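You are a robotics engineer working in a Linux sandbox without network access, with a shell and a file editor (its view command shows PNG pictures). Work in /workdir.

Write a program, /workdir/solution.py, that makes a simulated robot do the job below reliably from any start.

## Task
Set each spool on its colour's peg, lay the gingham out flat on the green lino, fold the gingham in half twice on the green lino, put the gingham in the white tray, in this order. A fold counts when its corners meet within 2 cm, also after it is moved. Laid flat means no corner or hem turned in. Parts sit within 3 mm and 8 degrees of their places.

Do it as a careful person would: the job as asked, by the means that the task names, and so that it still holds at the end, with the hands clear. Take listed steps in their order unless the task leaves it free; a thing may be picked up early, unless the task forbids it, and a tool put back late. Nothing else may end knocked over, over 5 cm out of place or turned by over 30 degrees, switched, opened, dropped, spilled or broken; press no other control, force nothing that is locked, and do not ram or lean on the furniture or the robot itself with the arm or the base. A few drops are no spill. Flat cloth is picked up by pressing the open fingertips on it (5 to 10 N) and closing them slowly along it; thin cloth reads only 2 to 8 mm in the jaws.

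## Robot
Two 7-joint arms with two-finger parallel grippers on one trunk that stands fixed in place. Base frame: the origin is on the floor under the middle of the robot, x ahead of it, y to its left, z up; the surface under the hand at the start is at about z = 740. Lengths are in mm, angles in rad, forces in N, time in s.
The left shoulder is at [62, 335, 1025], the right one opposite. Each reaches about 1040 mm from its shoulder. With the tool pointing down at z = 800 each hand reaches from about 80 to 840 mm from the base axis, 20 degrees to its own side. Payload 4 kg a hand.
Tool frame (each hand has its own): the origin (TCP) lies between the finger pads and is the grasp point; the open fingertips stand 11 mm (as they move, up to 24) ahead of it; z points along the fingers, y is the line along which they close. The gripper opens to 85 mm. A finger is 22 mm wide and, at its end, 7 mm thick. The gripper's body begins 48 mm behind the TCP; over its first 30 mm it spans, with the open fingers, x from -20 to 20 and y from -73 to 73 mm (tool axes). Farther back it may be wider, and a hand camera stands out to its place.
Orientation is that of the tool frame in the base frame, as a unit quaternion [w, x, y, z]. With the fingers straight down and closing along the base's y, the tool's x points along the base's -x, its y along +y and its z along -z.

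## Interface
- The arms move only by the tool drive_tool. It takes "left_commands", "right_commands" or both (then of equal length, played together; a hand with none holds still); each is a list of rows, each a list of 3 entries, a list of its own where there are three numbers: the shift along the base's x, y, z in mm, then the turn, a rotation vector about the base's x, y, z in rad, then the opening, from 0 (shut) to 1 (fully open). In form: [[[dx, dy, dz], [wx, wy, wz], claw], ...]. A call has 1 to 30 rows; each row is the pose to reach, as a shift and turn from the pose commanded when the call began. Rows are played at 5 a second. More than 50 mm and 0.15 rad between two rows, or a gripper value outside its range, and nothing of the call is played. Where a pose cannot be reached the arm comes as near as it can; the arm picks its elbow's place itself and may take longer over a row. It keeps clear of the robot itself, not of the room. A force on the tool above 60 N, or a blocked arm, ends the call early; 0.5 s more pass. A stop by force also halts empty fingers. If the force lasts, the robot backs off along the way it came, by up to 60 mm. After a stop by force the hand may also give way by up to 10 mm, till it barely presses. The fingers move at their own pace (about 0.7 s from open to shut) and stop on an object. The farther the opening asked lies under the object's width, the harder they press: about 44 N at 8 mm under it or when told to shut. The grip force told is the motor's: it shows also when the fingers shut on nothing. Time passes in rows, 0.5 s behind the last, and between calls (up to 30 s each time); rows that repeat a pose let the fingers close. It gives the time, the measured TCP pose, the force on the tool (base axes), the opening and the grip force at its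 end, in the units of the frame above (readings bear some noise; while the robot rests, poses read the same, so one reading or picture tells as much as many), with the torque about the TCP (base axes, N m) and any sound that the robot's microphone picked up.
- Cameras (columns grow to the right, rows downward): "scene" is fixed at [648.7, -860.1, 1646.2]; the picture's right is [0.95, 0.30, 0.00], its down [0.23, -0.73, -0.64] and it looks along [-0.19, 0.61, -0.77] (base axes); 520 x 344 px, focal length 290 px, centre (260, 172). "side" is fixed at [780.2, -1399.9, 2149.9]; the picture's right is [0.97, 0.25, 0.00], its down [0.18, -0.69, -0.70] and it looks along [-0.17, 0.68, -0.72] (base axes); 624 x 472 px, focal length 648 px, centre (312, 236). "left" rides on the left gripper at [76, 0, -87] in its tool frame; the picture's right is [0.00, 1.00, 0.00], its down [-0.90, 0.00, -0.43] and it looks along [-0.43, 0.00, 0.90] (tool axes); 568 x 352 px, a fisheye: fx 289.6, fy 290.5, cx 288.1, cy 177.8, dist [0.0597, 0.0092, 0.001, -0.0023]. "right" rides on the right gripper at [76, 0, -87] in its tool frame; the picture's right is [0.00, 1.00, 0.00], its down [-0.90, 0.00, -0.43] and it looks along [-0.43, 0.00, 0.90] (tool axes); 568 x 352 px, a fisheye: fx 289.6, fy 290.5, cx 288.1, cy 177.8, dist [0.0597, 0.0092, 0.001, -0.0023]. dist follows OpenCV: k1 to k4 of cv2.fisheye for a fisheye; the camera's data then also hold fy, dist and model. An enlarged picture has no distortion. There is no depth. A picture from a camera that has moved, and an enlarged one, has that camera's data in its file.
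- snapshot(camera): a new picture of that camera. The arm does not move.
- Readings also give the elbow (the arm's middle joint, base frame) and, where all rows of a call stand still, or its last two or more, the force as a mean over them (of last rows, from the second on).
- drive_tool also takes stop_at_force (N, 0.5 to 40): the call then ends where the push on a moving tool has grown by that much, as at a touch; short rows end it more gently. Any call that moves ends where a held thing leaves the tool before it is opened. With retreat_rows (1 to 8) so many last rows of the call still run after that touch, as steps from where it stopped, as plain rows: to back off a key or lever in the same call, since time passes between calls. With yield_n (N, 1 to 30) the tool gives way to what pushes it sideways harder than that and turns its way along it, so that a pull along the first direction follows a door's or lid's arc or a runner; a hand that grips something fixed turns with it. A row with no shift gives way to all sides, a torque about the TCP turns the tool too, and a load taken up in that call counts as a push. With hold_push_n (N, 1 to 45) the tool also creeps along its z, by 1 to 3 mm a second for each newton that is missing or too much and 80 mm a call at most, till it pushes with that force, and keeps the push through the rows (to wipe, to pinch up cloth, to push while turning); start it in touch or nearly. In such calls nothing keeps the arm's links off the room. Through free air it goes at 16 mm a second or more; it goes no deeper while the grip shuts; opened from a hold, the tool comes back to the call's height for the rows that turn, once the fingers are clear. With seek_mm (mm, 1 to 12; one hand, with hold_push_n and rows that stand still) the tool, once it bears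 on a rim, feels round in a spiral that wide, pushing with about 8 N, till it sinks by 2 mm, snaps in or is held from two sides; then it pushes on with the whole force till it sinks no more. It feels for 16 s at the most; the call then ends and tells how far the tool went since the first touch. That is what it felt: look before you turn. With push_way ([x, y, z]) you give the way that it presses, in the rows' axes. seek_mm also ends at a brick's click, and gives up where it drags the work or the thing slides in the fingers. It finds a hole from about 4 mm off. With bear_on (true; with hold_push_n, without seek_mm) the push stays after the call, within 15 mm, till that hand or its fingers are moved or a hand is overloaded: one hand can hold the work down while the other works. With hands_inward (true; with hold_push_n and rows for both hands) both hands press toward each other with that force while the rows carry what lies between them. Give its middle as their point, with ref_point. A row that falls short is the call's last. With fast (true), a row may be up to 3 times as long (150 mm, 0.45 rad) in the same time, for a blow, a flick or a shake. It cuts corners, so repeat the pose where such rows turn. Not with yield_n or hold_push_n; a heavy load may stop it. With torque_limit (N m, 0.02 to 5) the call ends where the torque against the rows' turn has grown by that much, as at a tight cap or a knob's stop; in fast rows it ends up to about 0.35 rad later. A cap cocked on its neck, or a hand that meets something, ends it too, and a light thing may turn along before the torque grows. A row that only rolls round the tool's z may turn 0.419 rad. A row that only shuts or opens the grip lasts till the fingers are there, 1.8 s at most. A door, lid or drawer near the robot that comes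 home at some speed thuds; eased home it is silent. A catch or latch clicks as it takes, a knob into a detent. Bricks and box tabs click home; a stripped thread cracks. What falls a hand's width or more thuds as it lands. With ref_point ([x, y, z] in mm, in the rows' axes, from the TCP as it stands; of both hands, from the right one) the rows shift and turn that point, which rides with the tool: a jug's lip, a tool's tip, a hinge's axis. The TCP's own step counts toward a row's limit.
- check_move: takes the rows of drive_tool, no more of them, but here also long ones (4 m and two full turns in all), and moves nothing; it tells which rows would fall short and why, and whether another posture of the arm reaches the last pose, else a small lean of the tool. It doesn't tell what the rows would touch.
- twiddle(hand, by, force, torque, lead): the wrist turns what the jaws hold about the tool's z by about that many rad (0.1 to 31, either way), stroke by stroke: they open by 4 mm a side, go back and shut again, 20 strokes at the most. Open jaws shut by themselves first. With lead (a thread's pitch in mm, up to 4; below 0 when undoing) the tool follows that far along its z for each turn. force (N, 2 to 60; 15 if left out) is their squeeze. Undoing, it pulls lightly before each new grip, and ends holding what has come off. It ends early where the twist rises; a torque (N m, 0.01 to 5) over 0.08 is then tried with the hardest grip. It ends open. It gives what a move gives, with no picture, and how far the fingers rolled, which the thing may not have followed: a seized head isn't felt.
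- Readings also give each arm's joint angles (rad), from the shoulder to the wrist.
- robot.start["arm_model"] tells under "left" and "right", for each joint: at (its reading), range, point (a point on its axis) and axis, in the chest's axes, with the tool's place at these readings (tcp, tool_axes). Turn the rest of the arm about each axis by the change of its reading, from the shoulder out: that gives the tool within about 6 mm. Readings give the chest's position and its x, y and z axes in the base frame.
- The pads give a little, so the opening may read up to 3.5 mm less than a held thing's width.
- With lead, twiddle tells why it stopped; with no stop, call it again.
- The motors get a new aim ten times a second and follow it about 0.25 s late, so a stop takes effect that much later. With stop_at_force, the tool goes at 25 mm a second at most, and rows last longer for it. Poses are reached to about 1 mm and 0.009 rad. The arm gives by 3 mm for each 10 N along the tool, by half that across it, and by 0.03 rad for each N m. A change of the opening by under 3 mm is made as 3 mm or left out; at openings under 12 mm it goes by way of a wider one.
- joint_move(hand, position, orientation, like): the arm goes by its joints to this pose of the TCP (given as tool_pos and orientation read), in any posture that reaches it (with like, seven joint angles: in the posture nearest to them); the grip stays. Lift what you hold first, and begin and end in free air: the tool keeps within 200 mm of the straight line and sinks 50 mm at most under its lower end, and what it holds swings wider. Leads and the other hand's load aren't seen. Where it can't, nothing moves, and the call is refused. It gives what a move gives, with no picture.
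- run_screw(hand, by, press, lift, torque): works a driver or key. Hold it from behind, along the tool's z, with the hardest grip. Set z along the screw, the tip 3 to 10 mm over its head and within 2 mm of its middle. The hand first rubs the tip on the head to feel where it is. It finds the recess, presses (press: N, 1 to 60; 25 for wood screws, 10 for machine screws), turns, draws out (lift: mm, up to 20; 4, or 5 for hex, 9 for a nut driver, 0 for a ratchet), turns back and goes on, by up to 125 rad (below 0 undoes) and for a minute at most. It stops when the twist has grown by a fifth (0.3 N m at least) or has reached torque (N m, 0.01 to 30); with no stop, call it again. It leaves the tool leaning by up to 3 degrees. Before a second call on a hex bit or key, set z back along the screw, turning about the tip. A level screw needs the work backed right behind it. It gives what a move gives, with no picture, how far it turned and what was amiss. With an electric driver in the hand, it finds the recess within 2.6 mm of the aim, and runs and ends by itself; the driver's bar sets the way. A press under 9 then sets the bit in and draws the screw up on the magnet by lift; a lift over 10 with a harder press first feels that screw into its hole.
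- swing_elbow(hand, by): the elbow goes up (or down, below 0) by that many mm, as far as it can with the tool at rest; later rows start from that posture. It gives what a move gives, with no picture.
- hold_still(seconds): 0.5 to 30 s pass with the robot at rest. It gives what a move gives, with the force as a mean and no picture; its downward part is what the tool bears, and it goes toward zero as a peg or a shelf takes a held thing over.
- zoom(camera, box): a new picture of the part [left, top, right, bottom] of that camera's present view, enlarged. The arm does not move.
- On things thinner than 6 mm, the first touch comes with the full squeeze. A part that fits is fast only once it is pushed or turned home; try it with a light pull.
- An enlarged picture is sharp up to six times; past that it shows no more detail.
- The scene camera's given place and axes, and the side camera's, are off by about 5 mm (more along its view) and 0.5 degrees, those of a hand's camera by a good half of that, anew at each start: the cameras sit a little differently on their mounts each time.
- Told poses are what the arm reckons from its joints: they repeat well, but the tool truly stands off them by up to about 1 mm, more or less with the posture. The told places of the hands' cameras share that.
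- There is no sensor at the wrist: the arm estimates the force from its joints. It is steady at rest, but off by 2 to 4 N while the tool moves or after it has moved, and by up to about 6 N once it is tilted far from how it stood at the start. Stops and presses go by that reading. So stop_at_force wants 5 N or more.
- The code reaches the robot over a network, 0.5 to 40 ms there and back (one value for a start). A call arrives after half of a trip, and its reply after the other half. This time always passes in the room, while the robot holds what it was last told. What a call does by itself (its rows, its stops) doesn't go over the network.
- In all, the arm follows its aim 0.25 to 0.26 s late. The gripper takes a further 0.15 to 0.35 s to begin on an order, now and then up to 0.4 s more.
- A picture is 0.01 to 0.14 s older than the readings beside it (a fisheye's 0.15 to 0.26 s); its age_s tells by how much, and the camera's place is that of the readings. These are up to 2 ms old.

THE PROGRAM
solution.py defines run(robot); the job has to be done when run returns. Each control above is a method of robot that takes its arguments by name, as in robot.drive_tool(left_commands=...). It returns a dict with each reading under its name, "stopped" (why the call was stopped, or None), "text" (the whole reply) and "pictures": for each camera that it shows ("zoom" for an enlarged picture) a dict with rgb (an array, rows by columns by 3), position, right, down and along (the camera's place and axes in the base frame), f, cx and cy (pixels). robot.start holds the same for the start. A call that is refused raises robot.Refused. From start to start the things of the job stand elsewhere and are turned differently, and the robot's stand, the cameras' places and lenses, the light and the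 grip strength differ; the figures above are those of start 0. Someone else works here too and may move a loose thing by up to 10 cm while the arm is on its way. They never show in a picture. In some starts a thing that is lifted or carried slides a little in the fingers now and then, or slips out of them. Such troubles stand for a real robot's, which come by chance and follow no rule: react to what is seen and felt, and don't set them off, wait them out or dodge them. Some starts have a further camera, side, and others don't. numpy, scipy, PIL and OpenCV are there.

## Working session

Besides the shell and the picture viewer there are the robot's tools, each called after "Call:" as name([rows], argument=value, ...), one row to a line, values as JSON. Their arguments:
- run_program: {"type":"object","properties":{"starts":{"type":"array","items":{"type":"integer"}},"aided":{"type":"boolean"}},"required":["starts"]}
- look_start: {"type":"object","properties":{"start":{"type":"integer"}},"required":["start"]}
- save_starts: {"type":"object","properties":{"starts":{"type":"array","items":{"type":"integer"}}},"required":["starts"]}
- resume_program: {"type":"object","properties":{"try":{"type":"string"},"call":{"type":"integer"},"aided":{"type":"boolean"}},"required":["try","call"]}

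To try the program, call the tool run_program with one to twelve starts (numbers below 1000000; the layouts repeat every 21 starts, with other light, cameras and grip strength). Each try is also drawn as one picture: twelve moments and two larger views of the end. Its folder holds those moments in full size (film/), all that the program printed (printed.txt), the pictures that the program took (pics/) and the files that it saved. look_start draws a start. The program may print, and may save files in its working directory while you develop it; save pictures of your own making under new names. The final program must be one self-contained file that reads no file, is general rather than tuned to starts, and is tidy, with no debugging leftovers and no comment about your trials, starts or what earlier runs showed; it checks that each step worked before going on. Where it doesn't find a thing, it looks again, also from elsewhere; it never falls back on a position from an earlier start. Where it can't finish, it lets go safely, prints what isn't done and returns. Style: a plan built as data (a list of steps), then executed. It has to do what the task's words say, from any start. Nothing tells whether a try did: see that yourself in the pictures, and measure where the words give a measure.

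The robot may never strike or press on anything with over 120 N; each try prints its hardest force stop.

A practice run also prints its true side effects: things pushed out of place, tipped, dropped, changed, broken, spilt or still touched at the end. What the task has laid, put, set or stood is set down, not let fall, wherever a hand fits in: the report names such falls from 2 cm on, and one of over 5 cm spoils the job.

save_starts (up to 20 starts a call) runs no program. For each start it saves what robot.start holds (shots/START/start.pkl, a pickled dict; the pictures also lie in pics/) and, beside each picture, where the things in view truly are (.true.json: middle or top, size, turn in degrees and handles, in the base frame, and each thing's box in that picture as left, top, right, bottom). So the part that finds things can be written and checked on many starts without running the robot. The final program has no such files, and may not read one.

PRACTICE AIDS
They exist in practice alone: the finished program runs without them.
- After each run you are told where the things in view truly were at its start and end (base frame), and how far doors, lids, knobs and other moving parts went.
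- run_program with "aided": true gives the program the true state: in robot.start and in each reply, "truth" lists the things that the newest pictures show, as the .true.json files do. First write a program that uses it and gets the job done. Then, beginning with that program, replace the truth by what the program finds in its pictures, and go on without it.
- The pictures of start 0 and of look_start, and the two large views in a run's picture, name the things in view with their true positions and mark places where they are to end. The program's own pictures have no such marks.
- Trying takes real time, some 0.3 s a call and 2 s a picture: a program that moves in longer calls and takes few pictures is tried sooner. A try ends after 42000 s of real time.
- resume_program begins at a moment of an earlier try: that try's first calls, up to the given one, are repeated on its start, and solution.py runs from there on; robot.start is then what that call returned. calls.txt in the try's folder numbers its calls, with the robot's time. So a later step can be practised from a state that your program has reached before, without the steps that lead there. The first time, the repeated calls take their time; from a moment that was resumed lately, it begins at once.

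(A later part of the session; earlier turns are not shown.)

```bash
cd /workdir; cat dev/see.py; cat dev/seecloth.py
```

```text
# ---------------------------------------------------------------- pictures

TABLE = 740.0
CAMERA_TILT = 0.445
CAMERA_AXES = np.array([[0, 1, 0], [-0.9025, 0, -0.4306], [-0.4306, 0, 0.9025]])
ABOVE_FINGERS, WIDE, FINGERTIPS = (168, 0, 408, 240), (112, 0, 464, 352), (144, 64, 432, 352)


def lookup(image, pixels):
    """The image's values at these (column, row) places."""
    pixels = np.asarray(pixels, np.float32)
    grid = pixels.reshape(-1, pixels.shape[-2], 2)
    values = cv2.remap(image, grid, None, cv2.INTER_LINEAR, borderMode=cv2.BORDER_REPLICATE)
    return values.reshape(pixels.shape[:-1] + image.shape[2:])


def blur(image, sigma):
    return cv2.GaussianBlur(image.astype(np.float32), (0, 0), sigma)


def circle(count):
    angles = np.arange(count) * 2 * np.pi / count
    return np.stack([np.cos(angles), np.sin(angles)], -1)


def lattice(*ranges):
    return np.stack(np.meshgrid(*ranges, indexing="ij"), -1).reshape(-1, len(ranges))


class Picture:
    """An enlarged picture of a hand's camera, which truly sits off its told place by offset."""

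    def __init__(self, shot, offset=(0, 0, 0)):
        self.rgb = np.asarray(shot["rgb"], np.float32)
        self.axes = np.array([shot["right"], shot["down"], shot["along"]])
        self.eye = np.array(shot["position"]) + np.array(offset) @ self.axes
        self.f, self.centre = shot["f"], np.array([shot["cx"], shot["cy"]])

    def sample(self, points):
        """The colours at these points, and whether each shows in the picture clear of the fingers."""
        seen_from = (points - self.eye) @ self.axes.T
        slopes = seen_from[..., :2] / np.maximum(seen_from[..., 2:], 1)
        pixels = slopes * self.f + self.centre
        inside = np.all((pixels > 1) & (pixels < len(self.rgb) - 2), -1)
        clear = (slopes[..., 1] < 0.11) | ((abs(slopes[..., 0]) < 0.27) & (slopes[..., 1] < 0.55))
        return lookup(self.rgb, pixels), inside & clear

    def onto(self, point, z):
        """Where the line of sight through this point crosses the height z."""
        ray = point - self.eye
        return (self.eye + ray * (z - self.eye[2]) / ray[2])[:2]


def camera_offset(picture):
    """How far a hand's camera sits off its told place (its own axes), from the outline of the open pads."""
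    half, tip, face = 11.3, 9.7, 42.6
    edge = [((x, face, tip), (0, 0, 1)) for x in np.linspace(-7, 7, 8)]
    edge += [((-half, face, z), (-1, 0, 0)) for z in np.linspace(tip - 24, tip - 4, 8)]
    edge += [((half, face + y, tip), (0.3, 0, 0.3)) for y in np.linspace(0.5, 2.5, 6)]
    points, outward = np.concatenate([edge, np.array(edge) * [1, -1, 1]]).transpose(1, 0, 2)
    light = np.log(blur(picture.rgb[..., 1], 1.5) + 10)

    def light_at(places, offsets):
        seen = ((places - CAMERA_AT) @ CAMERA_AXES.T)[None] - offsets[:, None]
        return lookup(light, seen[..., :2] / seen[..., 2:] * picture.f + picture.centre)

    best = np.zeros(3)
    for span, count, step in ((9, 29, 2.5), (1.5, 13, 1.2), (0.5, 11, 1.0)):
        offsets = best + lattice(*[np.linspace(-span, span, count)] * 3)
        contrast = light_at(points + step * outward, offsets) - light_at(points - step * outward, offsets)
        best = offsets[np.clip(contrast, -0.2, 0.6).mean(1).argmax()]
    return best


class Map:
    """Pictures laid onto a level plane; each place shows the picture that was taken nearest to it."""

    def __init__(self, pictures, z, middle, half, grain=1.0):
        self.z, self.grain, self.origin = z, grain, np.array(middle[:2], float) - half
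        xs, ys = (self.origin[i] + np.arange(0, 2 * np.broadcast_to(half, 2)[i], grain) for i in (0, 1))
        self.xy = np.stack(np.meshgrid(xs, ys), -1)
        points = np.dstack([self.xy, np.full(self.xy.shape[:2], z)])
        self.rgb, best = np.zeros(points.shape, np.float32), np.full(points.shape[:2], np.inf)
        for picture in pictures:
            rgb, seen = picture.sample(points)
            far = np.linalg.norm(points - picture.eye, axis=-1)
            better = seen & (far < best)
            self.rgb[better], best[better] = rgb[better], far[better]
        self.seen = np.isfinite(best)
        self.rgb = blur(self.rgb, 0.7) + 1
        self.hue, self.saturation, self.light = cv2.split(cv2.cvtColor(self.rgb, cv2.COLOR_RGB2HSV))
        greenish = self.seen & self.hued(75, 190, 0.08) & (self.saturation < 0.55) & (self.light > 40)
        self.lino_rgb = np.median(self.rgb[greenish], 0) if greenish.mean() > 0.01 else np.array([110, 145, 120])
        tint = np.log(self.rgb / self.lino_rgb)
        self.warmth, self.shade = tint[..., 0] - tint[..., 1], np.exp(tint[..., 1])
        self.lino = self.seen & self.hued(65, 195, 0.05) & (self.warmth < 0.11) & (self.shade > 0.3)

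    def hued(self, low, high, saturation):
        return ((self.hue - low) % 360 < (high - low) % 360) & (self.saturation > saturation)

    def colour(self, name):
        """Where the map shows this colour of thread or disc."""
        return self.seen & {
            "red": self.hued(335, 14, 0.35),
            "green": self.hued(95, 165, 0.3) & (self.warmth < -0.17),
            "blue": self.hued(200, 250, 0.35),
            "yellow": self.hued(39, 72, 0.4),
            "black": (self.saturation < 0.25) & (self.shade < 0.72) & (self.warmth > 0.08),
        }[name]

    def at(self, image, xy):
        xy = np.asarray(xy, float)
        return lookup(image.astype(np.float32), (np.atleast_2d(xy) - self.origin) / self.grain).reshape(
            xy.shape[:-1] + image.shape[2:])

    def distance(self, mask):
        """How far each place is from the mask."""
        return np.minimum(cv2.distanceTransform((~mask).astype(np.uint8), cv2.DIST_L2, 5), 1e4) * self.grain

    def grown(self, mask, by):
        return self.distance(mask) <= by if by > 0 else self.distance(~mask) > -by

    def box(self, middle, way, half_length, half_width):
        offset = self.xy - middle
        return (abs(offset @ way) <= half_length) & (abs(offset @ across(way)) <= half_width)

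    def spot(self, middle, radius):
        return np.linalg.norm(self.xy - middle, axis=-1) <= radius

    def outlines(self, mask):
        """The outline of each patch in the mask, the largest first."""
        found, _ = cv2.findContours(mask.astype(np.uint8), cv2.RETR_EXTERNAL, cv2.CHAIN_APPROX_NONE)
        return [self.origin + c[:, 0] * self.grain for c in sorted(found, key=cv2.contourArea, reverse=True)]

    def filled(self, outline):
        mask = np.zeros(self.seen.shape, np.uint8)
        cv2.fillPoly(mask, [np.round((outline - self.origin) / self.grain).astype(np.int32)], 1)
        return mask > 0

    def gingham(self, wood=False):
        """Where the map shows cloth with orange and pale checks; where wood is known to lie, only well inside the checks."""
        warm = self.seen & (self.warmth > 0.11) & (self.shade > 0.35)
        orange = warm & self.hued(8, 36, 0.2) & (self.saturation > blur(self.saturation, 9 / self.grain) + 0.12)
        pale = warm & (self.shade > 0.9) & (self.saturation < blur(self.saturation, 9 / self.grain) - 0.08)
        checked = np.minimum(blur(orange, 12 / self.grain), blur(pale, 12 / self.grain)) > 0.07
        core = self.grown(self.grown(checked & warm, -14), 14)
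        cloth = warm & self.grown(core, 14) & (self.grown(core, -10) | np.logical_not(wood))
        return np.any([self.filled(outline) for outline in self.outlines(cloth)] + [np.zeros_like(cloth)], 0)


def area(outline):
    return cv2.contourArea(outline.astype(np.float32))


def hull(outline):
    return cv2.convexHull(outline.astype(np.float32))[:, 0].astype(float)


def centroid(outline):
    moments = cv2.moments(outline.astype(np.float32))
    return np.array([moments["m10"], moments["m01"]]) / max(moments["m00"], 1e-6)


# ---------------------------------------------------------------- finding pegs and spools

COLOURS = ("red", "green", "blue", "yellow", "black")
THREAD_TINTS = {"red": (0.85, -0.2), "green": (-0.42, -0.5), "blue": (-0.28, 0.42), "yellow": (0.27, -0.95),
                "black": (0.03, -0.12)}
SPOOL_RADIUS, SPOOL_LENGTH, THREAD_RADIUS, THREAD_LENGTH = 15.0, 42.0, 13.0, 35.0
BOARD_TOP, STAND_TOP, PEG_TOP, PEG_PITCH, DISC_RADIUS = TABLE + 8, TABLE + 26, TABLE + 56, 60.0, 21.3


def find_disc(picture, near):
    """The middle of the disc that lies about there, whatever its colour; None if there is none."""
    view = Map([picture], STAND_TOP, near, 50, 0.5)
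    lab = cv2.cvtColor(view.rgb / 256, cv2.COLOR_RGB2Lab) * np.float32([0.4, 1, 1])
    best = np.array(near, float)
    for span, step, gap in ((20, 1.0, 1.8), (1.2, 0.2, 0.8)):
        middles = best + lattice(*[np.arange(-span, span + 0.1, step)] * 2)
        inner, outer = (view.at(lab, middles[:, None] + (DISC_RADIUS + r) * circle(48)) for r in (-gap, gap))
        edge = np.linalg.norm(inner - outer, axis=-1)
        index = np.minimum(edge, 12 if step == 1 else 40).mean(1).argmax()
        best = middles[index]
    return best if np.median(edge[index]) > 4 else None


def find_discs(view):
    """The coloured discs that lie bare, each as its colour and middle."""
    discs = []
    for name in COLOURS[:-1]:
        for outline in view.outlines(view.grown(view.colour(name), 1.5))[:6]:
            middle, radius = cv2.minEnclosingCircle(outline.astype(np.float32))
            if abs(radius - DISC_RADIUS - 1) < 4.5 and area(hull(outline)) > 0.72 * np.pi * radius ** 2:
                discs.append((name, np.array(middle)))
    return discs


def find_pegs(view, holes=()):
    """The row of pegs from near to far, each as its disc's colour (None under a spool) and place; or None."""
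    marks, black = [(None, hole) for hole in holes] + find_discs(view), view.colour("black")
    best, least = None, 0.25
    for (_, a), (_, b) in itertools.permutations(marks, 2):
        if abs(norm(b - a) - PEG_PITCH) > 5 or b[0] < a[0]:
            continue
        for first in range(len(COLOURS) - 1):
            slots = a + np.outer(np.arange(len(COLOURS)) - first, PEG_PITCH * unit(b - a))
            hits = [next((mark for mark in marks if norm(mark[1] - slot) < 10), None) for slot in slots]
            seen = [i for i, hit in enumerate(hits) if hit]
            if len(seen) < len(COLOURS) - 1:
                continue
            pitch, start = np.polyfit(seen, [hits[i][1] for i in seen], 1)
            row = [(hit[0] if hit else "black", start + i * pitch) for i, hit in enumerate(hits)]
            fit = min([1.0] + [view.at(black, p + 17 * circle(24)).mean() - view.at(black, p + 26 * circle(24)).mean()
                               for name, p in row if name == "black"])
            if fit > least:
                best, least = row, fit
    return best


class Spool:
    """A standing spool's top, or a lying spool's middle and axis."""

    def __init__(self, xy, axis=None):
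        self.xy, self.axis = np.array(xy, float), axis

    def footprint(self, view, margin=0.0):
        if self.axis is None:
            return view.spot(self.xy, SPOOL_RADIUS + margin)
        return view.box(self.xy, self.axis, SPOOL_LENGTH / 2 + margin, SPOOL_RADIUS + margin)


def find_holes(view):
    """Dark holes with bright wood all round them."""
    light = blur(view.rgb[..., 0], 1.0 / view.grain)
    ring = [view.xy + 9 * way for way in circle(12)]
    dimmest = np.min([view.at(light, xy) for xy in ring], 0)
    wooden = np.all([view.at(view.seen & (view.warmth > 0.08), xy) > 0.5 for xy in ring], 0)
    holes = []
    for outline in view.outlines(wooden & (light < 0.62 * dimmest) & (dimmest > 0.75 * view.lino_rgb[0])):
        middle = outline.mean(0)
        depth = np.clip(0.75 * view.at(dimmest, middle) - light, 0, None) * view.spot(middle, 6.5)
        spread = np.linalg.eigvalsh(np.cov(view.xy[depth > 0].T)) if (depth > 0).sum() > 8 else [0, 1]
        if 18 < (depth > 0).sum() * view.grain ** 2 < 95 and spread[0] > 0.4 * spread[1]:
            holes.append((view.xy * depth[..., None]).sum((0, 1)) / depth.sum())
    return holes


def find_lying(view):
    """Spools on their sides: a block of thread between two wooden flanges."""
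    along, wide = THREAD_LENGTH / 2, THREAD_RADIUS
    body = lattice(np.linspace(2 - along, along - 2, 7), np.linspace(2 - wide, wide - 2, 5))
    flanges = lattice([-along - 2, along + 2], np.linspace(-wide + 2, wide - 2, 7))
    sides = lattice(np.linspace(4 - along, along - 4, 7), [-wide - 2.5, wide + 2.5])
    trials = lattice(np.arange(-5, 5.1), np.arange(-5, 5.1), np.radians(np.arange(0, 180, 3)))
    cos, sin = np.cos(trials[:, 2:]), np.sin(trials[:, 2:])
    spools = []
    for name in COLOURS:
        thread = view.colour(name)
        wood = (view.warmth > 0.13) & (view.shade > 0.6) & ~thread & view.seen
        thread_blur, wood_blur = blur(thread, 1 / view.grain), blur(wood, 1 / view.grain)
        for outline in view.outlines(view.grown(view.grown(thread, -3), 3)):
            if not 400 < area(outline) < 1350:
                continue

            def shares(image, points):
                turned = np.stack([cos * points[:, 0] - sin * points[:, 1], sin * points[:, 0] + cos * points[:, 1]], -1)
                return view.at(image, centroid(outline) + trials[:, None, :2] + turned)

            inside = shares(thread_blur, body).mean(1)
            ends = shares(wood_blur, flanges).reshape(len(trials), 2, -1).mean(2)
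            beside = shares(thread_blur + 0.3 * wood_blur, sides).mean(1)
            best = (2 * inside + ends.mean(1) - beside).argmax()
            if inside[best] > 0.6 and ends[best].min() > 0.45:
                spools.append(Spool(centroid(outline) + trials[best, :2], toward(trials[best, 2])))
    return spools


def thread_colour(picture, foot):
    """The colour of the thread on a spool that stands with its foot there."""
    facing = heading(picture.eye - foot)
    points = [foot + at(THREAD_RADIUS * toward(facing + turn), rise)
              for turn, rise in lattice(np.linspace(-0.5, 0.5, 7), np.linspace(9, 27, 9))]
    red, green, blue = np.log(np.median(picture.sample(np.array(points))[0], 0) + 1)
    return min(THREAD_TINTS, key=lambda name: norm(np.array([red - green, blue - green]) - THREAD_TINTS[name]))


# ---------------------------------------------------------------- finding the cloth

SIDE, CHECK = 360.0, 20.5
FROM_SIDE, FROM_HEM = 45.0, 10.0


class Hem:
    """A place at the cloth's edge, the way the edge runs there and the way into the cloth."""

    def __init__(self, xy, along, inward):
        self.xy, self.along, self.inward = xy, along, inward


class Corner:
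    """A tip of an outline, the edges a little way from it, and how much it looks like a flat true corner (0 to 1)."""

    def __init__(self, xy, hems, quality):
        self.xy, self.hems, self.quality = xy, hems, quality

    def hem_toward(self, xy):
        return max(self.hems, key=lambda hem: hem.along @ (xy - self.xy))


def evenly(outline):
    """The outline as smooth points a millimetre apart, counterclockwise."""
    closed = np.vstack([outline, outline[:1]])
    closed[:-1] = np.mean([np.roll(outline, k, 0) for k in range(-2, 3)], 0)
    closed[-1] = closed[0]
    run = np.concatenate([[0], np.cumsum(np.linalg.norm(np.diff(closed, axis=0), axis=1))])
    points = np.column_stack([np.interp(np.arange(0, run[-1]), run, closed[:, i]) for i in (0, 1)])
    return points if cv2.contourArea(points.astype(np.float32), oriented=True) > 0 else points[::-1]


def fit_edge(points):
    """The middle of the points, the way they run and how far they stray from that line."""
    middle = points.mean(0)
    _, spread, axes = np.linalg.svd(points - middle, full_matrices=False)
    return middle, axes[0] * np.sign(axes[0] @ (points[-1] - points[0])), spread[1] / np.sqrt(len(points))


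def crossing(a, e, b, f):
    """Where the line through a along e meets the line through b along f."""
    return a + e * np.linalg.lstsq(np.column_stack([e, -f]), b - a, rcond=None)[0][0]


def checks_along(view, xy, edges):
    """The share of the pattern at a corner that is made up of stripes along its two edges."""
    places = lattice(*[np.arange(3, 3 + 2 * CHECK)] * 2)
    tint = view.at(np.log(view.rgb[..., 0] / view.rgb[..., 2]), xy + places @ np.array(edges))
    tint -= tint.mean()
    powers = [max(abs(np.mean(tint * np.exp(2j * np.pi * places[:, i] / (CHECK * k)))) ** 2 for k in (0.94, 1, 1.06))
              for i in (0, 1)]
    return 4 * np.sqrt(powers[0] * powers[1]) / max(tint.var(), 1e-4)


def find_corners(view, outline):
    """The outline's tips, those most like a true corner first."""
    points = evenly(outline)
    ahead, behind = (np.roll(points, k, 0) - points for k in (-22, 22))
    angle = np.arctan2(ahead[:, 0] * behind[:, 1] - ahead[:, 1] * behind[:, 0], np.sum(ahead * behind, 1)) % (2 * np.pi)
    sharpest = np.min([np.roll(angle, k) for k in range(-22, 23)], 0)
    corners = []
    for i in np.flatnonzero((angle <= sharpest) & (angle < 2.4)):
        def edges(first, last):
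            return [fit_edge(points[(i + s * np.arange(first, last)) % len(points)]) for s in (1, -1)]

        (a, e, stray_e), (b, f, stray_f) = edges(7, 44)
        meet = crossing(a, e, b, f)
        blunt = np.linalg.norm(points - meet, axis=1).min()
        xy = meet if blunt < 7 else points[i]
        shape = np.exp(-(e @ f / 0.45) ** 2 - (max(stray_e, stray_f) / 2.5) ** 2 - (max(blunt - 2.5, 0) / 5) ** 2)
        beside = lattice([-9], np.arange(-9, 30, 3))
        free = view.at(view.seen & (view.warmth < 0.11), xy + np.vstack([beside, beside[:, ::-1]]) @ np.array([e, f]))
        hems = [Hem(middle + way * (FROM_SIDE - (middle - xy) @ way), way, s * across(way))
                for s, (middle, way, _) in zip((1, -1), edges(20, 75))]
        corners.append(Corner(xy, hems, shape * free.mean() ** 2 * checks_along(view, xy, (e, f))))
    return sorted(corners, key=lambda corner: -corner.quality)


class Sheet:
    """The four-sided figure that fits an outline, and how far the outline falls short of it."""

    def __init__(self, outline):
        points = evenly(outline)
        corners = cv2.boxPoints(cv2.minAreaRect(points.astype(np.float32))).astype(float)
        corners = np.array(sorted(corners, key=lambda corner: heading(corner - points.mean(0))))
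        for band in (40, 15, 8):
            lines = []
            for a, b in zip(corners, np.roll(corners, -1, 0)):
                along, inside = (points - a) @ (b - a) / norm(b - a) ** 2, (points - a) @ across(unit(b - a))
                near = (abs(along - 0.5) < 0.42) & (abs(inside) < band)
                lines.append(fit_edge(points[near])[:2] if near.sum() > 30 else (a, unit(b - a)))
            corners = np.array([crossing(*lines[i - 1], *lines[i]) for i in range(4)])
        self.corners, self.middle, self.area = corners, corners.mean(0), area(outline)
        self.sides = np.linalg.norm(np.roll(corners, -1, 0) - corners, axis=1)
        rims = [np.linspace(corners[i - 1], corners[i], 80) for i in range(4)]
        self.flaw = -min(cv2.pointPolygonTest(points.astype(np.float32), tuple(p), True) for p in np.vstack(rims))

    def is_flat(self):
        return self.sides.min() > SIDE - 12 and self.flaw < 8 and 0.995 < self.area / SIDE ** 2 < 1.1

    def edge_middles(self, way):
        """The middles of the four edges, counterclockwise from the one that lies that way."""
        middles = (self.corners + np.roll(self.corners, -1, 0)) / 2
        return np.roll(middles, -np.argmax(middles @ way), 0)

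    def extent(self, way):
        """The lengths of the two sides that run most nearly that way."""
        first = np.argmax((np.roll(self.corners, -1, 0) - self.corners) @ way / self.sides)
        return self.sides[[first, first - 2]]
```

```bash
cd /workdir; cat dev/bench.py; cat dev/e38.py dev/full.py dev/x.py dev/log.py dev/clog.py dev/tail.py dev/plan.py
```

```text
# ---------------------------------------------------------------- the hands at the table

LOOK_LEAN = 0.245
CLEAR_Z = TABLE + 125
HOME_POSTURE = [-0.3, 0.25, -0.25, 1.55, 0.05, 1.38, 0.0]


class Trouble(Exception):
    """A move or a grip did not go as it should."""


def hand_shape(pose):
    """Balls (x, y, z, radius) that fill the hand."""
    half, tip = pose.width / 2, tip_ahead(pose.width)
    finger = [(x, half + 4.5, tip - back, 4.5) for x in (-7, 0, 7) for back in (4.5, 12)]
    finger += [(x, half + 8, tip - back, 8) for x in (-4, 4) for back in (22, 34)]
    finger += [(0, half + 16, -28, 16), (0, 25 + half / 2, -55, 22)]
    body = [(0, 0, -70, 25), (0, 0, -105, 45), (0, 0, -150, 48), (0, 0, -200, 48), (0, 0, -260, 50),
            (76, 0, -98, 28), (50, 0, -125, 28), (-45, 0, -135, 26)]
    balls = np.concatenate([finger, np.array(finger) * [1, -1, 1, 1], body])
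    return np.column_stack([pose.p + balls[:, :3] @ pose.axes.T, balls[:, 3]])


def clearance(view, levels, pose):
    """The hand's least distance from the things in levels, which maps a height to the distance from those that high."""
    balls, least = hand_shape(pose), 1e3
    for height, distance in levels.items():
        over = np.maximum(balls[:, 2] - height, 0)
        low = over < balls[:, 3]
        if low.any():
            least = min(least, (view.at(distance, balls[low, :2]) - np.sqrt(balls[low, 3] ** 2 - over[low] ** 2)).min())
    return least


def eye_pose(hand, xy, height, yaw=None, width=FULL_OPENING):
    """The pose in which the hand's camera looks down on this place from that height over the table."""
    yaw = mid_yaw(hand, xy) if yaw is None else easy_yaw(hand, xy, yaw)
    pose = Pose((0, 0, 0), yaw, -LOOK_LEAN * toward(yaw), width)
    pose = pose.but(p=at(xy, TABLE + height) - pose.axes @ CAMERA_AT)
    wrist = pose.p - HAND_LENGTH * pose.axes[:, 2] - SHOULDER[hand]
    return pose.shifted(unit(wrist) * (np.clip(norm(wrist), 285, 690) - norm(wrist)))


def parked(hand):
    place = np.array([400.0, side_of(hand) * 480, TABLE + 330])
    return Pose(place, mid_yaw(hand, place))


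class Bench:
    """The robot's hands and cameras, and what they have seen of the table."""

    def __init__(self, robot):
        self.robot, self.arms = robot, Arms(robot)
        self.offsets = {hand: np.zeros(3) for hand in HANDS}
        self.overview, self.table = [], None

    def move(self, paths, **options):
        if not self.arms.move(paths, **options):
            raise Trouble(self.arms.last["stopped"] or "a pose is out of reach")

    def go(self, hand, *poses, **options):
        self.move({hand: poses}, **options)

    def travel(self, hand, goal, height=CLEAR_Z):
        """Goes to the goal by a way that stays over what is on the table."""
        now = self.arms.pose(hand)
        rise, fall = (pose.but(p=at(pose.p, max(pose.p[2], height))) for pose in (now, goal))
        steps = [rise] if now.p[2] < height - 5 else []
        steps += [within_reach(hand, rise.blend(fall, t)) for t in (0.25, 0.5, 0.75)] + [fall]
        if goal.p[2] < height:
            steps += [fall.blend(goal, t) for t in (0.4, 0.7, 0.88, 1)]
        self.go(hand, *steps)

    def travel_both(self, goals):
        """Takes the hands to their goals together, over what is on the table."""
        paths = {}
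        for hand, goal in goals.items():
            rise, fall = (pose.but(p=at(pose.p, max(pose.p[2], CLEAR_Z))) for pose in (self.arms.pose(hand), goal))
            paths[hand] = [within_reach(hand, rise.blend(fall, t)) for t in (0, 0.25, 0.5, 0.75)]
            paths[hand] += [fall, fall.blend(goal, 0.5), fall.blend(goal, 0.85), goal]
        self.move(paths)

    def picture(self, hand, box=ABOVE_FINGERS):
        self.arms.rest()
        return Picture(self.robot.zoom(camera=hand, box=list(box))["pictures"]["zoom"], self.offsets[hand])

    def look(self, hand, xy, height, yaw=None, box=ABOVE_FINGERS):
        self.travel(hand, eye_pose(hand, xy, height, yaw))
        return self.picture(hand, box)

    def park(self, hand):
        """Takes the hand out of the other one's way."""
        if norm(self.arms.pose(hand).p - parked(hand).p) > 20:
            self.travel(hand, parked(hand))

    def go_home(self):
        """Parks both hands, each arm with its elbow up and a little outward."""
        for hand in sorted(HANDS, key=lambda h: self.arms.pose(h).p[0]):
            pose = parked(hand)
            x, y, z, w = Rotation.from_matrix(pose.axes).as_quat()
            try:
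                self.arms.last = self.robot.joint_move(hand=hand, position=pose.p.tolist(), orientation=[w, x, y, z],
                                                       like=HOME_POSTURE)
            except self.robot.Refused:
                self.arms.go(hand, pose)

    def look_with_both(self, places, height):
        """A wide picture from each hand, the cameras on the inner side."""
        self.travel_both({hand: eye_pose(hand, xy, height, np.pi / 2 + np.pi * (hand == "right"))
                          for hand, xy in zip(HANDS, places)})
        return [self.picture(hand, WIDE) for hand in HANDS]

    def survey(self):
        """Looks the whole table over and finds the lino."""
        self.map_table(self.look_with_both(((530, 330), (530, -230)), 500) +
                       self.look_with_both(((530, 50), (530, -510)), 500))

    def get_ready(self):
        self.go_home()
        self.survey()
        self.calibrate()

    def calibrate(self):
        """Measures where the hands' cameras sit, against bare lino."""
        for hand in HANDS:
            self.park(other(hand))
            reach = np.linalg.norm(self.table.xy - SHOULDER[hand][:2], axis=-1)
            aim = self.free_place(self.table, (480, 0), (reach < 570) & (self.table.xy[..., 0] > 380)) + [60, 0]
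            self.travel(hand, Pose(at(aim, TABLE + 130), easy_yaw(hand, aim, np.pi, 2 * np.pi)))
            self.offsets[hand] = camera_offset(self.picture(hand, FINGERTIPS))
        for hand, picture in zip(itertools.cycle(HANDS), self.overview):
            picture.eye = picture.eye + self.offsets[hand] @ picture.axes
        self.map_table(self.overview)
        self.park("right")

    def map_table(self, pictures):
        self.overview, self.table = pictures, Map(pictures, TABLE, (540, -85), np.array([400, 640]), 2.0)
        view = self.table
        patches = view.outlines(view.grown(view.grown(view.lino, -8), 8))
        if not patches or area(patches[0]) < 300 ** 2:
            raise Trouble("the green lino is not in sight")
        self.lino = view.filled(hull(patches[0]))

    def on_lino(self, xy, margin=0.0):
        return self.table.at(self.table.grown(self.lino, margin), xy) > 0.5

    def free_place(self, view, near, allowed, ignored=False):
        """A place on the lino with plenty of room round it, drawn toward near."""
        bare = view.grown(view.grown(view.lino | ignored, 3), -3) & self.on_lino(view.xy)
        merit = np.minimum(view.distance(~bare), 130) - 0.15 * np.linalg.norm(view.xy - near, axis=-1)
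        return view.xy[np.unravel_index(np.where(allowed, merit, -1e4).argmax(), merit.shape)]


def within_reach(hand, pose):
    """The pose, raised if that takes the wrist far enough from the shoulder."""
    wrist = pose.p - HAND_LENGTH * pose.axes[:, 2] - SHOULDER[hand]
    return pose.shifted(UP * max(np.sqrt(max(275 ** 2 - wrist[:2] @ wrist[:2], 0)) - wrist[2], 0) * (norm(wrist) < 275))


def off_shoulder(hand, pose):
    """The pose, leaning about its TCP toward the shoulder as far as it takes to keep the wrist from there."""
    inward = unit(SHOULDER[hand][:2] - pose.p[:2])
    for angle in np.arange(0, 0.6, 0.03):
        trial = pose.but(lean=pose.lean + angle * inward)
        if norm(trial.p - HAND_LENGTH * trial.axes[:, 2] - SHOULDER[hand]) > 275:
            return trial
    return pose
def run(robot):
    B=begin(robot,3000); l,r,p=KNOWN[os.getcwd().split('start')[-1]]; B.offsets={'left':np.array(l),'right':np.array(r)}
    A=B.arms; C=Cloth(B,None); A.rest(); C.place=np.array(p); C.far_end=780
    def read(pictures,middle,half=330):
        view=Map(pictures,TABLE+2,middle,half); o=view.outlines(view.gingham(view.xy[...,0]<305))[0]; c=find_corners(view,o); show(view,o,c); return o,c
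    C.read=read
    tilt,back=VAR[RUN]
    def rel(tag,way):
        T=TC(); s=''
        for h in HANDS:
            p=held_point(A.pose(h)); c=T[np.linalg.norm(T-p,axis=1).argmin()]; s+=f" {h[0]} {(c[0]-p[0])*way:+.0f},{(c[1]-p[1])*side_of(h):+.0f},{c[2]-740:.0f} w{A.opening(h)}"
        print('hem',tag,s,gtruth())
    for way in (-1,1):
        outline,corners=C.inspect(C.place); S=Sheet(outline); print('FOLD',S.sides,round(S.flaw,1),round(S.area/SIDE**2,3),gtruth())
        hems={}
        for h in HANDS:
            c=max(corners[:4],key=lambda c:c.xy@[way,side_of(h)]); hems[h]=c.hem_toward(c.xy-[way*300,0])
        poses={h:over_table(hems[h].xy+FROM_HEM*hems[h].inward,np.pi+wrap(heading(hems[h].along)+np.pi/2-np.pi,np.pi)+0) for h in HANDS}
        yaws={'left':np.pi/2,'right':3*np.pi/2}
        poses={h:q.but(yaw=yaws[h]+wrap(heading(hems[h].along),np.pi)) for h,q in poses.items()}
        C.pinch(poses); rel('pinched',way)
        end=C.place[0]+way*(SIDE/2-FROM_SIDE); start=np.clip(end-way*420,205,780); y=C.place[1]
        C.hang(np.array([start,y]),355,yaws); gap=C.gap()+4; A.rest(); rel('hang',way)
        def st(x,z,t=0):
            P=C.abreast(np.array([x,y]),z,gap,yaws)
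            return {h:(q.but(lean=[way*t,0]).shifted([-way*24*np.sin(t),0,-24*(1-np.cos(t))]) if t else q) for h,q in P.items()}
        e=end+way*(back-35)
        C.move_abreast([st(start,338),st(start+way*110,300),st(e-way*40,72),st(e,68,tilt)],step=25); rel('laid',way); peek(B,['right'],(84,0,484,352))
        C.move_abreast([st(e-way*back*f,z,tilt*t) for f,z,t in ((0.3,57,1),(0.65,48,1),(0.9,38,0.6),(1,29,0))],step=10); rel('lowered',way); peek(B,['right'],(84,0,484,352))
        C.press(HANDS,4); C.bear({h:[A.pose(h).but(width=PINCH_WIDTH).shifted([way*35,0,0])] for h in HANDS},4); rel('stroked',way)
        B.move({h:[A.pose(h).shifted(55*UP)] for h in HANDS},step=20); peek(B,['right'],(84,0,484,352))
    outline,corners=C.inspect(C.place); S=Sheet(outline); print('FOLD',S.sides,round(S.flaw,1),round(S.area/SIDE**2,3),gtruth())
VAR={81:(0,36),82:(0.45,18)}

SKIP=()
def dev_plan(robot,plan):
    B=CUR['B']=plan[0].act.__self__; B.robot=B.arms.robot=Spy(robot); LIMIT[0]=1000
    return [s for i,s in enumerate(plan) if i not in SKIP]
def miss():
    if 'gingham' not in TRUTH: return ''
    T=TC(); D=np.linalg.norm(T[:,None]-T[None],axis=-1); return np.round(np.sort(D[np.triu_indices(4,1)])).astype(int).tolist()
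def top(view): cv2.imwrite(f"t{TRUTH.get('call',0):03d}.jpg",view.rgb[::-1,:,::-1].clip(0,255).astype(np.uint8))
def peek(B,hands=HANDS,box=(204,130,372,298)):
    cv2.imwrite(f"p{TRUTH.get('call',0):03d}.jpg",np.hstack([cv2.resize(B.robot.zoom(camera=h,box=list(box))['pictures']['zoom']['rgb'][:,:,::-1],(330,330),interpolation=cv2.INTER_AREA) for h in hands]))
import os
def TC(): return np.array(TRUTH['gingham']['own_corners'],float)
KNOWN={'8':([-.2,1.4,-3.8],[.8,3.2,.1],[510.,-47]),'18':([1.5,-2.5,0],[-.8,1.4,1.7],[510.,-93])}
RUN=int(os.getcwd().split('/')[-1][:3])
def start(robot):
    B=begin(robot,2000); l,r,p=KNOWN[os.getcwd().split('start')[-1].split('_')[0]]; B.offsets={'left':np.array(l),'right':np.array(r)}
    C=Cloth(B); C.place=np.array(p); C.far_end=780; return B,C,B.arms
PICS=[]
def peek(B,hands=HANDS,box=(204,130,372,298)):
    for h in hands:
        PICS.append(cv2.resize(B.robot.zoom(camera=h,box=list(box))['pictures']['zoom']['rgb'][:,:,::-1],(330,330),interpolation=cv2.INTER_AREA))
def wide(B,xy,half=230,cam='side'):
    s=B.robot.start['pictures'].get(cam) or SIDECAM
    d=np.array(xy,float)-s['position']; u=np.array([d@s['right'],d@s['down']])/(d@s['along'])*s['f']+[s['cx'],s['cy']]; r=half*s['f']/(d@s['along'])
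    PICS.append(cv2.resize(B.robot.zoom(camera=cam,box=[int(v) for v in (*(u-r),*(u+r))])['pictures']['zoom']['rgb'][:,:,::-1],(330,330),interpolation=cv2.INTER_AREA))
def top(view): PICS.append(cv2.resize(np.ascontiguousarray(view.rgb[::-1,:,::-1].clip(0,255).astype(np.uint8)),(330,330),interpolation=cv2.INTER_AREA))
def dump(cols=5):
    P=PICS+[np.zeros_like(PICS[0])]*(-len(PICS)%cols)
    cv2.imwrite('peek.jpg',np.vstack([np.hstack(P[i:i+cols]) for i in range(0,len(P),cols)]))
def miss():
    T=TC(); D=np.linalg.norm(T[:,None]-T[None],axis=-1); return np.round(np.sort(D[np.triu_indices(4,1)])).astype(int).tolist()

import time, pickle
np.set_printoptions(precision=1,suppress=True,linewidth=170)
TRUTH={}; LIMIT=[1e9]
class Spy:
    def __init__(self,robot): self.r=robot; self.start=robot.start; self.Refused=robot.Refused; self.n=0; self.keep(robot.start)
    def keep(self,r):
        for t in r.get('truth') or []: TRUTH[t['name']]=t
        if 'clock' in r: TRUTH['clock']=r['clock']
        return r
    def __getattr__(self,k):
        f=getattr(self.r,k)
        def g(**kw):
            if TRUTH.get('clock',0)>LIMIT[0]: raise SystemExit
            self.n+=1; TRUTH['call']=self.n; return self.keep(f(**kw))
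        return g
def stamp(): return f"[{TRUTH.get('call',0)} t{TRUTH.get('clock',0):.0f}]"
def note(S,spool,grasp,room):
    T=[(norm(np.array(t['centre'][:2])-spool.xy),n,t) for n,t in TRUTH.items() if 'spool' in n]
    tr=''
    if T: _,n,t=min(T); tr=f"{n[:5]} T{t['tilt']} z{t['centre'][2]} err{spool.xy-t['centre'][:2]}"
    print(stamp(),'spool',spool.xy,None if spool.axis is None else round(np.degrees(heading(spool.axis))),tr,grasp.use,'yaw',round(grasp.pose.yaw,2),'lean',grasp.lean,'w',grasp.width,'room',round(room,1))
_move=Arms.move
def _m(self,paths,**kw):
    ok=_move(self,paths,**kw)
    if not ok and not ('stop_at_force' in kw and self.last['stopped'] and 'as much as' in self.last['stopped']):
        print(stamp(),'  NOT OK',{h:(np.round(p[-1].p),round(p[-1].yaw,2),np.round(p[-1].lean,2),np.round(self.pose(h).p),round(self.pose(h).yaw,2),self.last[h+'_joint angles']) for h,p in paths.items()},str(self.last['stopped'])[:160],[l[:200] for l in self.last['text'].split('\n') if not l.startswith(('left_','right_','chest','clock')) and 'joints allow' not in l][:2])
    return ok
Arms.move=_m

def gtruth():
    g=TRUTH.get('gingham')
    return (np.round(g['own_corners']).astype(int).tolist(),g['lies_open']) if g else None
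SHOWN=[0]; CUR={}
def show(view,outline,corners,tag=''):
    im=np.ascontiguousarray(view.rgb[:,:,::-1].clip(0,255).astype(np.uint8)); px=lambda p:tuple(np.round((np.array(p[:2])-view.origin)/view.grain).astype(int).tolist())
    cv2.polylines(im,[np.round((outline-view.origin)/view.grain).astype(np.int32)],True,(255,0,0),1)
    g=gtruth()
    for t in g[0] if g else []: cv2.circle(im,px(t),6,(255,0,255),2)
    im=np.ascontiguousarray(im[::-1])
    for c in corners:
        if c.quality>0.04:
            x,y=px(c.xy-24*unit(c.hems[0].along+c.hems[1].along)); cv2.putText(im,'%d'%(100*c.quality),(x-12,len(im)-y+6),0,0.75,(0,255,255),2)
    SHOWN[0]+=1; big=len(im)>280
    cv2.imwrite(f"{'v' if big else 'c'}{TRUTH.get('call',0):03d}.jpg",im)
    print(stamp(),'see' if big else ' close',[(np.round(c.xy).astype(int).tolist(),round(float(c.quality),2))+((round(min(norm(c.xy-t[:2]) for t in g[0])),) if g else ()) for c in corners[:4 if big else 1] if c.quality>0.04],g[1] if g and big else '')
def state(tag):
    r=CUR['B'].arms.last; i=lambda v:np.round(v).astype(int).tolist()
    print(stamp(),tag,*[f"{h[0]}{i(r[h+'_tool_pos'])} w{r[h+'_gripper_width']}" for h in HANDS if CUR['B'].arms.asked[h]<30],*(gtruth() or ()))
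FINE=[0]
def ENOUGH(): return FINE[0]>=0
def begin(robot,limit):
    LIMIT[0]=limit; B=CUR['B']=Bench(Spy(robot)); return B

import builtins as _b, traceback as _tb
_log=open('log.txt','w')
def print(*a,**k):
    k.pop('flush',None); _b.print(*a,file=_log,flush=True,**k)
_run=run
def run(robot):
    try: _run(robot)
    except SystemExit: print('ABORT')
    except Exception: print(_tb.format_exc()); _b.print('EXC')


# ---------------------------------------------------------------- the plan

Step = collections.namedtuple("Step", "name act let_go steps_back")
MOST_SETBACKS = 8


def make_plan(bench):
    spools, tray = Spools(bench), Tray(bench)
    cloth = Cloth(bench, tray)
    folder = Folder(cloth, tray)
    return [
        Step("look the table over", bench.get_ready, bench.go_home, 0),
        Step("set each spool on its peg", spools.set_all, spools.recover, 0),
        Step("make room on the lino", cloth.make_room, cloth.let_go, 0),
        Step("lay the gingham out flat", cloth.lay_flat, cloth.let_go, 0),
        Step("fold the gingham in half", folder.fold_once, cloth.let_go, 1),
        Step("fold it in half again", folder.fold_twice, cloth.let_go, 2),
        Step("put the gingham in the tray", folder.put_away, cloth.let_go, 3),
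        Step("see that the spools are still on their pegs", spools.set_all, spools.recover, 0),
        Step("take the hands clear", bench.go_home, bench.go_home, 0),
    ]


def run(robot):
    plan, done, setbacks = make_plan(Bench(robot)), 0, 0
    plan = dev_plan(robot, plan)  # dev
    while done < len(plan):
        step = plan[done]
        try:
            print(stamp(), "==", step.name)  # dev
            step.act()
            done += 1
        except Exception as trouble:
            print(_tb.format_exc()[-500:]) if not isinstance(trouble, Trouble) else 0  # dev
            print(f"could not {step.name}: {trouble}")
            with contextlib.suppress(Trouble, robot.Refused):
                step.let_go()
            done, setbacks = done - step.steps_back, setbacks + 1
            if setbacks > MOST_SETBACKS:
                print("not done:", "; ".join(left.name for left in plan[done:]))
                return
    print("the job is done")
```

```bash
cd /workdir; cat dev/fold.py; cat dev/tray.py
```

```text
# ---------------------------------------------------------------- folding

FOLD_WIDTH, NARROW_PINCH, FOLD_LEAN = 44.0, 31.0, 0.3
FOLD_DRAG, FOLD_STROKE = 285.0, 20.0
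TOW_TILT = 0.15
HELD_AHEAD, TRAILER, STEER = 12.0, 152.0, np.pi / 4


def leaning(hand, pose, way):
    """The pose, leaning that way about its fingertips as far as the arm needs."""
    for angle in np.arange(0, 0.7, 0.02):
        trial = pose.but(lean=angle * way).shifted(np.sin(angle) * at(-tip_ahead(pose.width) * way, 11))
        if in_reach(hand, trial, 20):
            return trial
    return pose


def on_edge(xy, yaw, inward):
    """The pose that leans inward, with the outer corners of the fingertips just over the cloth's edge at this place."""
    along, tip_face = at(np.sin(FOLD_LEAN) * inward, -np.cos(FOLD_LEAN)), at(np.cos(FOLD_LEAN) * inward, np.sin(FOLD_LEAN))
    corner = at(xy + 5 * inward, TABLE + 10)
    return Pose(corner - tip_ahead(NARROW_PINCH) * along + 11 * tip_face, yaw, FOLD_LEAN * inward, NARROW_PINCH)


def held_point(pose):
    return pose.p + HELD_AHEAD * pose.axes[:, 2]


def tow_path(hitch, facing, goal, beyond):
    """The places and headings of a towed cloth's front that bring it, straight, that far beyond the goal."""
    path = []
    for _ in range(80):
        axle = hitch - TRAILER * toward(facing)
        error = wrap(heading(goal - axle) - facing)
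        left = beyond - (hitch - goal) @ toward(facing) if abs(error) < 0.5 else 1e3
        if left < 1:
            break
        step, steer = min(20.0, left), np.clip(5 * error, -STEER, STEER)
        hitch, facing = hitch + step * toward(facing + steer), facing + step * np.sin(steer) / TRAILER
        path.append((hitch, facing, left - step))
    return path


class Folder:
    """Folds the flat cloth by lifting its middle line and laying it down to one side, and tows it into the tray."""

    def __init__(self, cloth, tray):
        self.cloth, self.tray, self.bench, self.arms = cloth, tray, cloth.bench, cloth.arms
        self.spine_way = self.depth = self.breadth = None

    def middle_line(self, turn):
        """Each hand's end of the cloth's middle line that runs most nearly that way from right to left, and its heading."""
        ends = dict(zip(HANDS, self.cloth.sheet.edge_middles(toward(turn))[::2]))
        return ends, turn + wrap(heading(ends["left"] - ends["right"]) - turn)

    def lay_over(self, yaws, lean, line, turn, end, way):
        """Lifts the cloth till both halves hang, turns the line of the hands and lays the cloth down going that way."""
        arms, move, sheet = self.arms, self.cloth.move_abreast, self.cloth.sheet
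        left, right = (held_point(arms.pose(hand)) for hand in HANDS)
        middle, gap, start = (left + right)[:2] / 2, norm(left - right) + 2, end - FOLD_DRAG * way
        self.depth, self.breadth = sheet.extent(across(toward(line))).mean() / 2, sheet.extent(toward(line)).mean()
        self.spine_way, hangs = way, self.depth - 6

        def stage(xy, height, angle):
            poses = {}
            for hand in HANDS:
                outward = side_of(hand) * toward(angle)
                place = at(xy + gap / 2 * outward, TABLE + height)
                pose = reachable(hand, Pose(place + HELD_AHEAD * UP, angle + yaws[hand], -lean * outward, 0))
                poses[hand] = off_shoulder(hand, pose.shifted(place - held_point(pose)))
            return poses

        top = hangs + 42
        move([stage(middle, height, line) for height in (110, top)], step=30)
        move([stage(middle + t * (start - middle), top, line + t * (turn - line)) for t in np.linspace(0, 1, 7)[1:]], step=35)
        arms.rest(1.0)
        state("hang")  # dev
        self.cloth.check_hold(HANDS)
        move([stage(end - back * way, height, turn) for back, height in
              ((FOLD_DRAG, hangs + 6), (FOLD_DRAG - 105, hangs - 27), (FOLD_STROKE + 25, 38), (FOLD_STROKE - 5, 19))], step=25)
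        state(f"laid {miss()}")  # dev
        arms.grip({hand: 34 for hand in HANDS})
        self.cloth.press(HANDS, 3)
        self.cloth.bear({hand: [arms.pose(hand).shifted(at(FOLD_STROKE * way, 0))] for hand in HANDS}, 3)
        arms.move({hand: [arms.pose(hand).shifted(at(8 * way, rise)) for rise in (25, 60)] for hand in HANDS}, step=20)
        self.check_fold(self.cloth.inspect(end - self.depth / 2 * way)[0])

    def check_fold(self, outline):
        """Layers that do not lie on each other make the outline larger than half the cloth."""
        self.cloth.sheet = sheet = Sheet(outline)
        deeper, broader = sheet.extent(self.spine_way) - self.depth, sheet.extent(across(self.spine_way)) - self.breadth
        state(f"FOLD deeper {deeper} broader {broader} flaw {sheet.flaw:.1f} miss {miss()}")  # dev
        if abs(deeper).max() > 16 or abs(broader).max() > 26:
            raise Trouble("the corners do not meet")

    def fold_once(self):
        """Lifts the cloth by the middles of its near and far hems and lays it down sideways."""
        low, high = self.cloth.strip
        side = 1 if low + high < 0 else -1
        end = max((low if side > 0 else -high) + 25, -240) + FOLD_DRAG
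        slant = side * max(end - 50, 0) / 420
        turn, yaws = (1 - side) * np.pi / 2, {hand: (1 + side) * np.pi / 2 for hand in HANDS}
        ends, line = self.middle_line(turn)
        self.cloth.pinch({hand: leaning(hand, over_table(ends[hand] - FROM_HEM * side_of(hand) * toward(line), line + yaws[hand],
                                                         FOLD_WIDTH), side_of(hand) * toward(line)) for hand in HANDS})
        self.lay_over(yaws, 0, line, turn + slant, np.array([self.cloth.place[0] - 100 * abs(slant), side * end]),
                      toward(side * np.pi / 2 + slant))

    def second_lane(self):
        """Where the second fold is to lie, and facing which way, so that one bend leads from there into the tray."""
        tray, y = self.tray, min(self.cloth.strip[1] - 120, 165)
        aside = across(tray.way)

        def spine(way):
            return tray.middle[0] + way * TRAILER - (way * TRAILER + (y - TRAILER - tray.middle[1]) * aside[1]) / aside[0]

        if spine(1) > 490:
            return np.array([np.clip(spine(1), 220 + FOLD_DRAG, 620), y]), toward(0)
        return np.array([min(max(spine(-1), self.cloth.near_end + 130), self.cloth.far_end - FOLD_DRAG), y]), toward(np.pi)

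    def fold_twice(self):
        """Lifts the strip by the middles of its long edges, with a pinch so narrow that it takes both layers."""
        yaws = {"left": np.pi, "right": 0.0}
        ends, line = self.middle_line(np.pi / 2)
        self.cloth.pinch({hand: on_edge(ends[hand], line + yaws[hand], -side_of(hand) * toward(line)) for hand in HANDS})
        peek(self.bench)  # dev
        self.lay_over(yaws, FOLD_LEAN, line, np.pi / 2, *self.second_lane())

    def find_square(self, near):
        """The outline of the folded cloth that lies about there, on the lino or in the tray."""
        tray = self.tray
        view = Map([self.bench.look("right", near, 400, box=WIDE)], TABLE + 6, near, 230)
        in_tray, at_tray = (view.box(tray.middle, tray.way, half, half) for half in (TRAY_INSIDE, TRAY_HALF + 22))
        white = np.percentile(view.saturation[in_tray & view.seen], 25) if (in_tray & view.seen).any() else 0
        cloth = view.gingham((self.bench.table.at(self.cloth.wood, view.xy) > 0.5) & ~in_tray)
        cloth &= ~at_tray | (view.saturation > white + 0.11)
        outlines = view.outlines(view.grown(view.grown(view.grown(view.grown(cloth, -2), 10), -20), 12))
        top(view)  # dev
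        if not outlines or area(outlines[0]) < 100 ** 2:
            raise Trouble("the folded gingham is not where it was")
        return view.outlines(view.filled(hull(view.xy[cloth & view.grown(view.filled(outlines[0]), 5)])))[0]

    def tow(self):
        """Takes the folded cloth by the middle of its second fold and draws it over the rim into the tray."""
        hand, arms, tray = "right", self.arms, self.tray
        front, rear = self.cloth.sheet.edge_middles(self.spine_way)[::2]
        facing, hitch = heading(front - rear), front - 4 * unit(front - rear)
        path = tow_path(hitch, facing, tray.middle, self.depth / 2 - 10)
        if not path:
            raise Trouble("the gingham lies askew on the tray")
        roll = min(np.pi / 2 * np.arange(-5, 6, 2), key=lambda r: max(abs(f + r - mid_yaw(hand, p)) for p, f, _ in path))
        pose = over_table(hitch + 22 * TOW_TILT * toward(facing), facing + roll).but(lean=-TOW_TILT * toward(facing))
        try:
            self.cloth.pinch({hand: pose.shifted(8 * UP)})
            peek(self.bench, [hand])  # dev
            self.bench.go(hand, *[Pose(at(p, TABLE + min(np.interp(left, [0, 25, 70], [34, 50, 74]), 54 + 3 * i)), f + roll, width=0)
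                                  for i, (p, f, left) in enumerate(path)])
        except Trouble as trouble:
            print(f"towing the gingham: {trouble}; looking again")
        end = arms.pose(hand)
        self.spine_way = toward(end.yaw - roll)
        arms.grip({hand: 34})
        arms.go(hand, *[arms.pose(hand).shifted(at(8 * self.spine_way, rise)) for rise in (25, 70)], step=20)
        return end.p[:2] - self.depth / 2 * self.spine_way

    def put_away(self):
        near = self.cloth.sheet.middle
        for _ in range(5):
            self.tray.find()
            outline = self.find_square(near)
            self.check_fold(outline)
            state(f"TRAY over {self.tray.overhang(outline):.0f}")  # dev
            if self.tray.overhang(outline) < 0:
                return
            near = self.tow()
        raise Trouble("the gingham is not inside the tray")


# ---------------------------------------------------------------- the tray

TRAY_HALF, TRAY_INSIDE, TRAY_RIM, TRAY_PLAY = 130.0, 126.0, TABLE + 30, 42.0


def whiteness(view):
    return view.seen & (view.saturation < 0.25) & (view.rgb[..., 2] > 1.15 * view.lino_rgb[2])


def fit_tray(view, near):
    """The middle of the white square that lies about there and the way its sides run, most nearly along -y; or None."""
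    white, side = blur(whiteness(view), 1.5), np.linspace(-100, 100, 9)
    best = np.array([near[0], near[1], -np.pi / 2])
    for span, swing, gap in ((104, np.pi / 4, 11), (10, 0.1, 3), (2, 0.02, 1.5)):
        trials = best + lattice(*[np.linspace(-limit, limit, 27) for limit in (span, span, swing)])
        cos, sin = np.cos(trials[:, 2:]), np.sin(trials[:, 2:])

        def share(half):
            u, v = np.vstack([lattice(side, [-half, half]), lattice([-half, half], side)]).T
            return view.at(white, trials[:, None, :2] + np.stack([cos * u - sin * v, sin * u + cos * v], -1)).mean(1)

        contrast = share(TRAY_HALF - gap) - share(TRAY_HALF + gap)
        if gap > 10 and contrast.max() < 0.45:
            return None
        best = trials[contrast.argmax()]
    return best[:2], toward(wrap(best[2] + np.pi / 2, np.pi / 2) - np.pi / 2)


class Tray:
    """Finds the white tray, and slides it a little if it is in the way."""

    def __init__(self, bench):
        self.bench, self.arms = bench, bench.arms
        self.middle, self.way, self.picture, self.slid = None, None, None, False

    def find(self):
        """Looks at the tray from straight above."""
        bench = self.bench
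        table = bench.table
        depth = table.distance(~whiteness(table)) * bench.lino
        brightest = table.xy[np.unravel_index(depth.argmax(), depth.shape)]
        bench.park("left")
        for place in [self.middle] * (self.middle is not None) + [brightest] + list(lattice((420, 620), (-450, -250, -50))):
            for _ in range(3):
                self.picture = bench.look("right", place, 430, box=WIDE)
                found = fit_tray(Map([self.picture], TRAY_RIM, place, 290), place)
                if not found:
                    break
                if norm(found[0] - place) < 45:
                    self.middle, self.way = found
                    return
                place = found[0]
        raise Trouble("the tray is not in sight")

    def slide(self, by):
        """Pushes the tray that far along its sides, with both open fingers on its wall."""
        hand, wall = "right", self.middle - (TRAY_HALF + 11) * self.way
        pose = Pose(at(wall, TABLE + 12 + tip_ahead(FULL_OPENING)), easy_yaw(hand, wall, heading(self.way)))
        self.bench.travel(hand, pose.shifted(at(-16 * self.way, 0)))
        self.slid = True
        self.arms.go(hand, pose.shifted(at(by * self.way, 0)), stop_at_force=20)
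        self.bench.go(hand, *[self.arms.pose(hand).shifted(at(-10 * self.way, rise)) for rise in (0, 60)])

    def overhang(self, outline):
        """How far the outline reaches beyond the inside of the tray."""
        return abs((outline - self.middle) @ np.array([self.way, across(self.way)]).T).max() - TRAY_INSIDE
```

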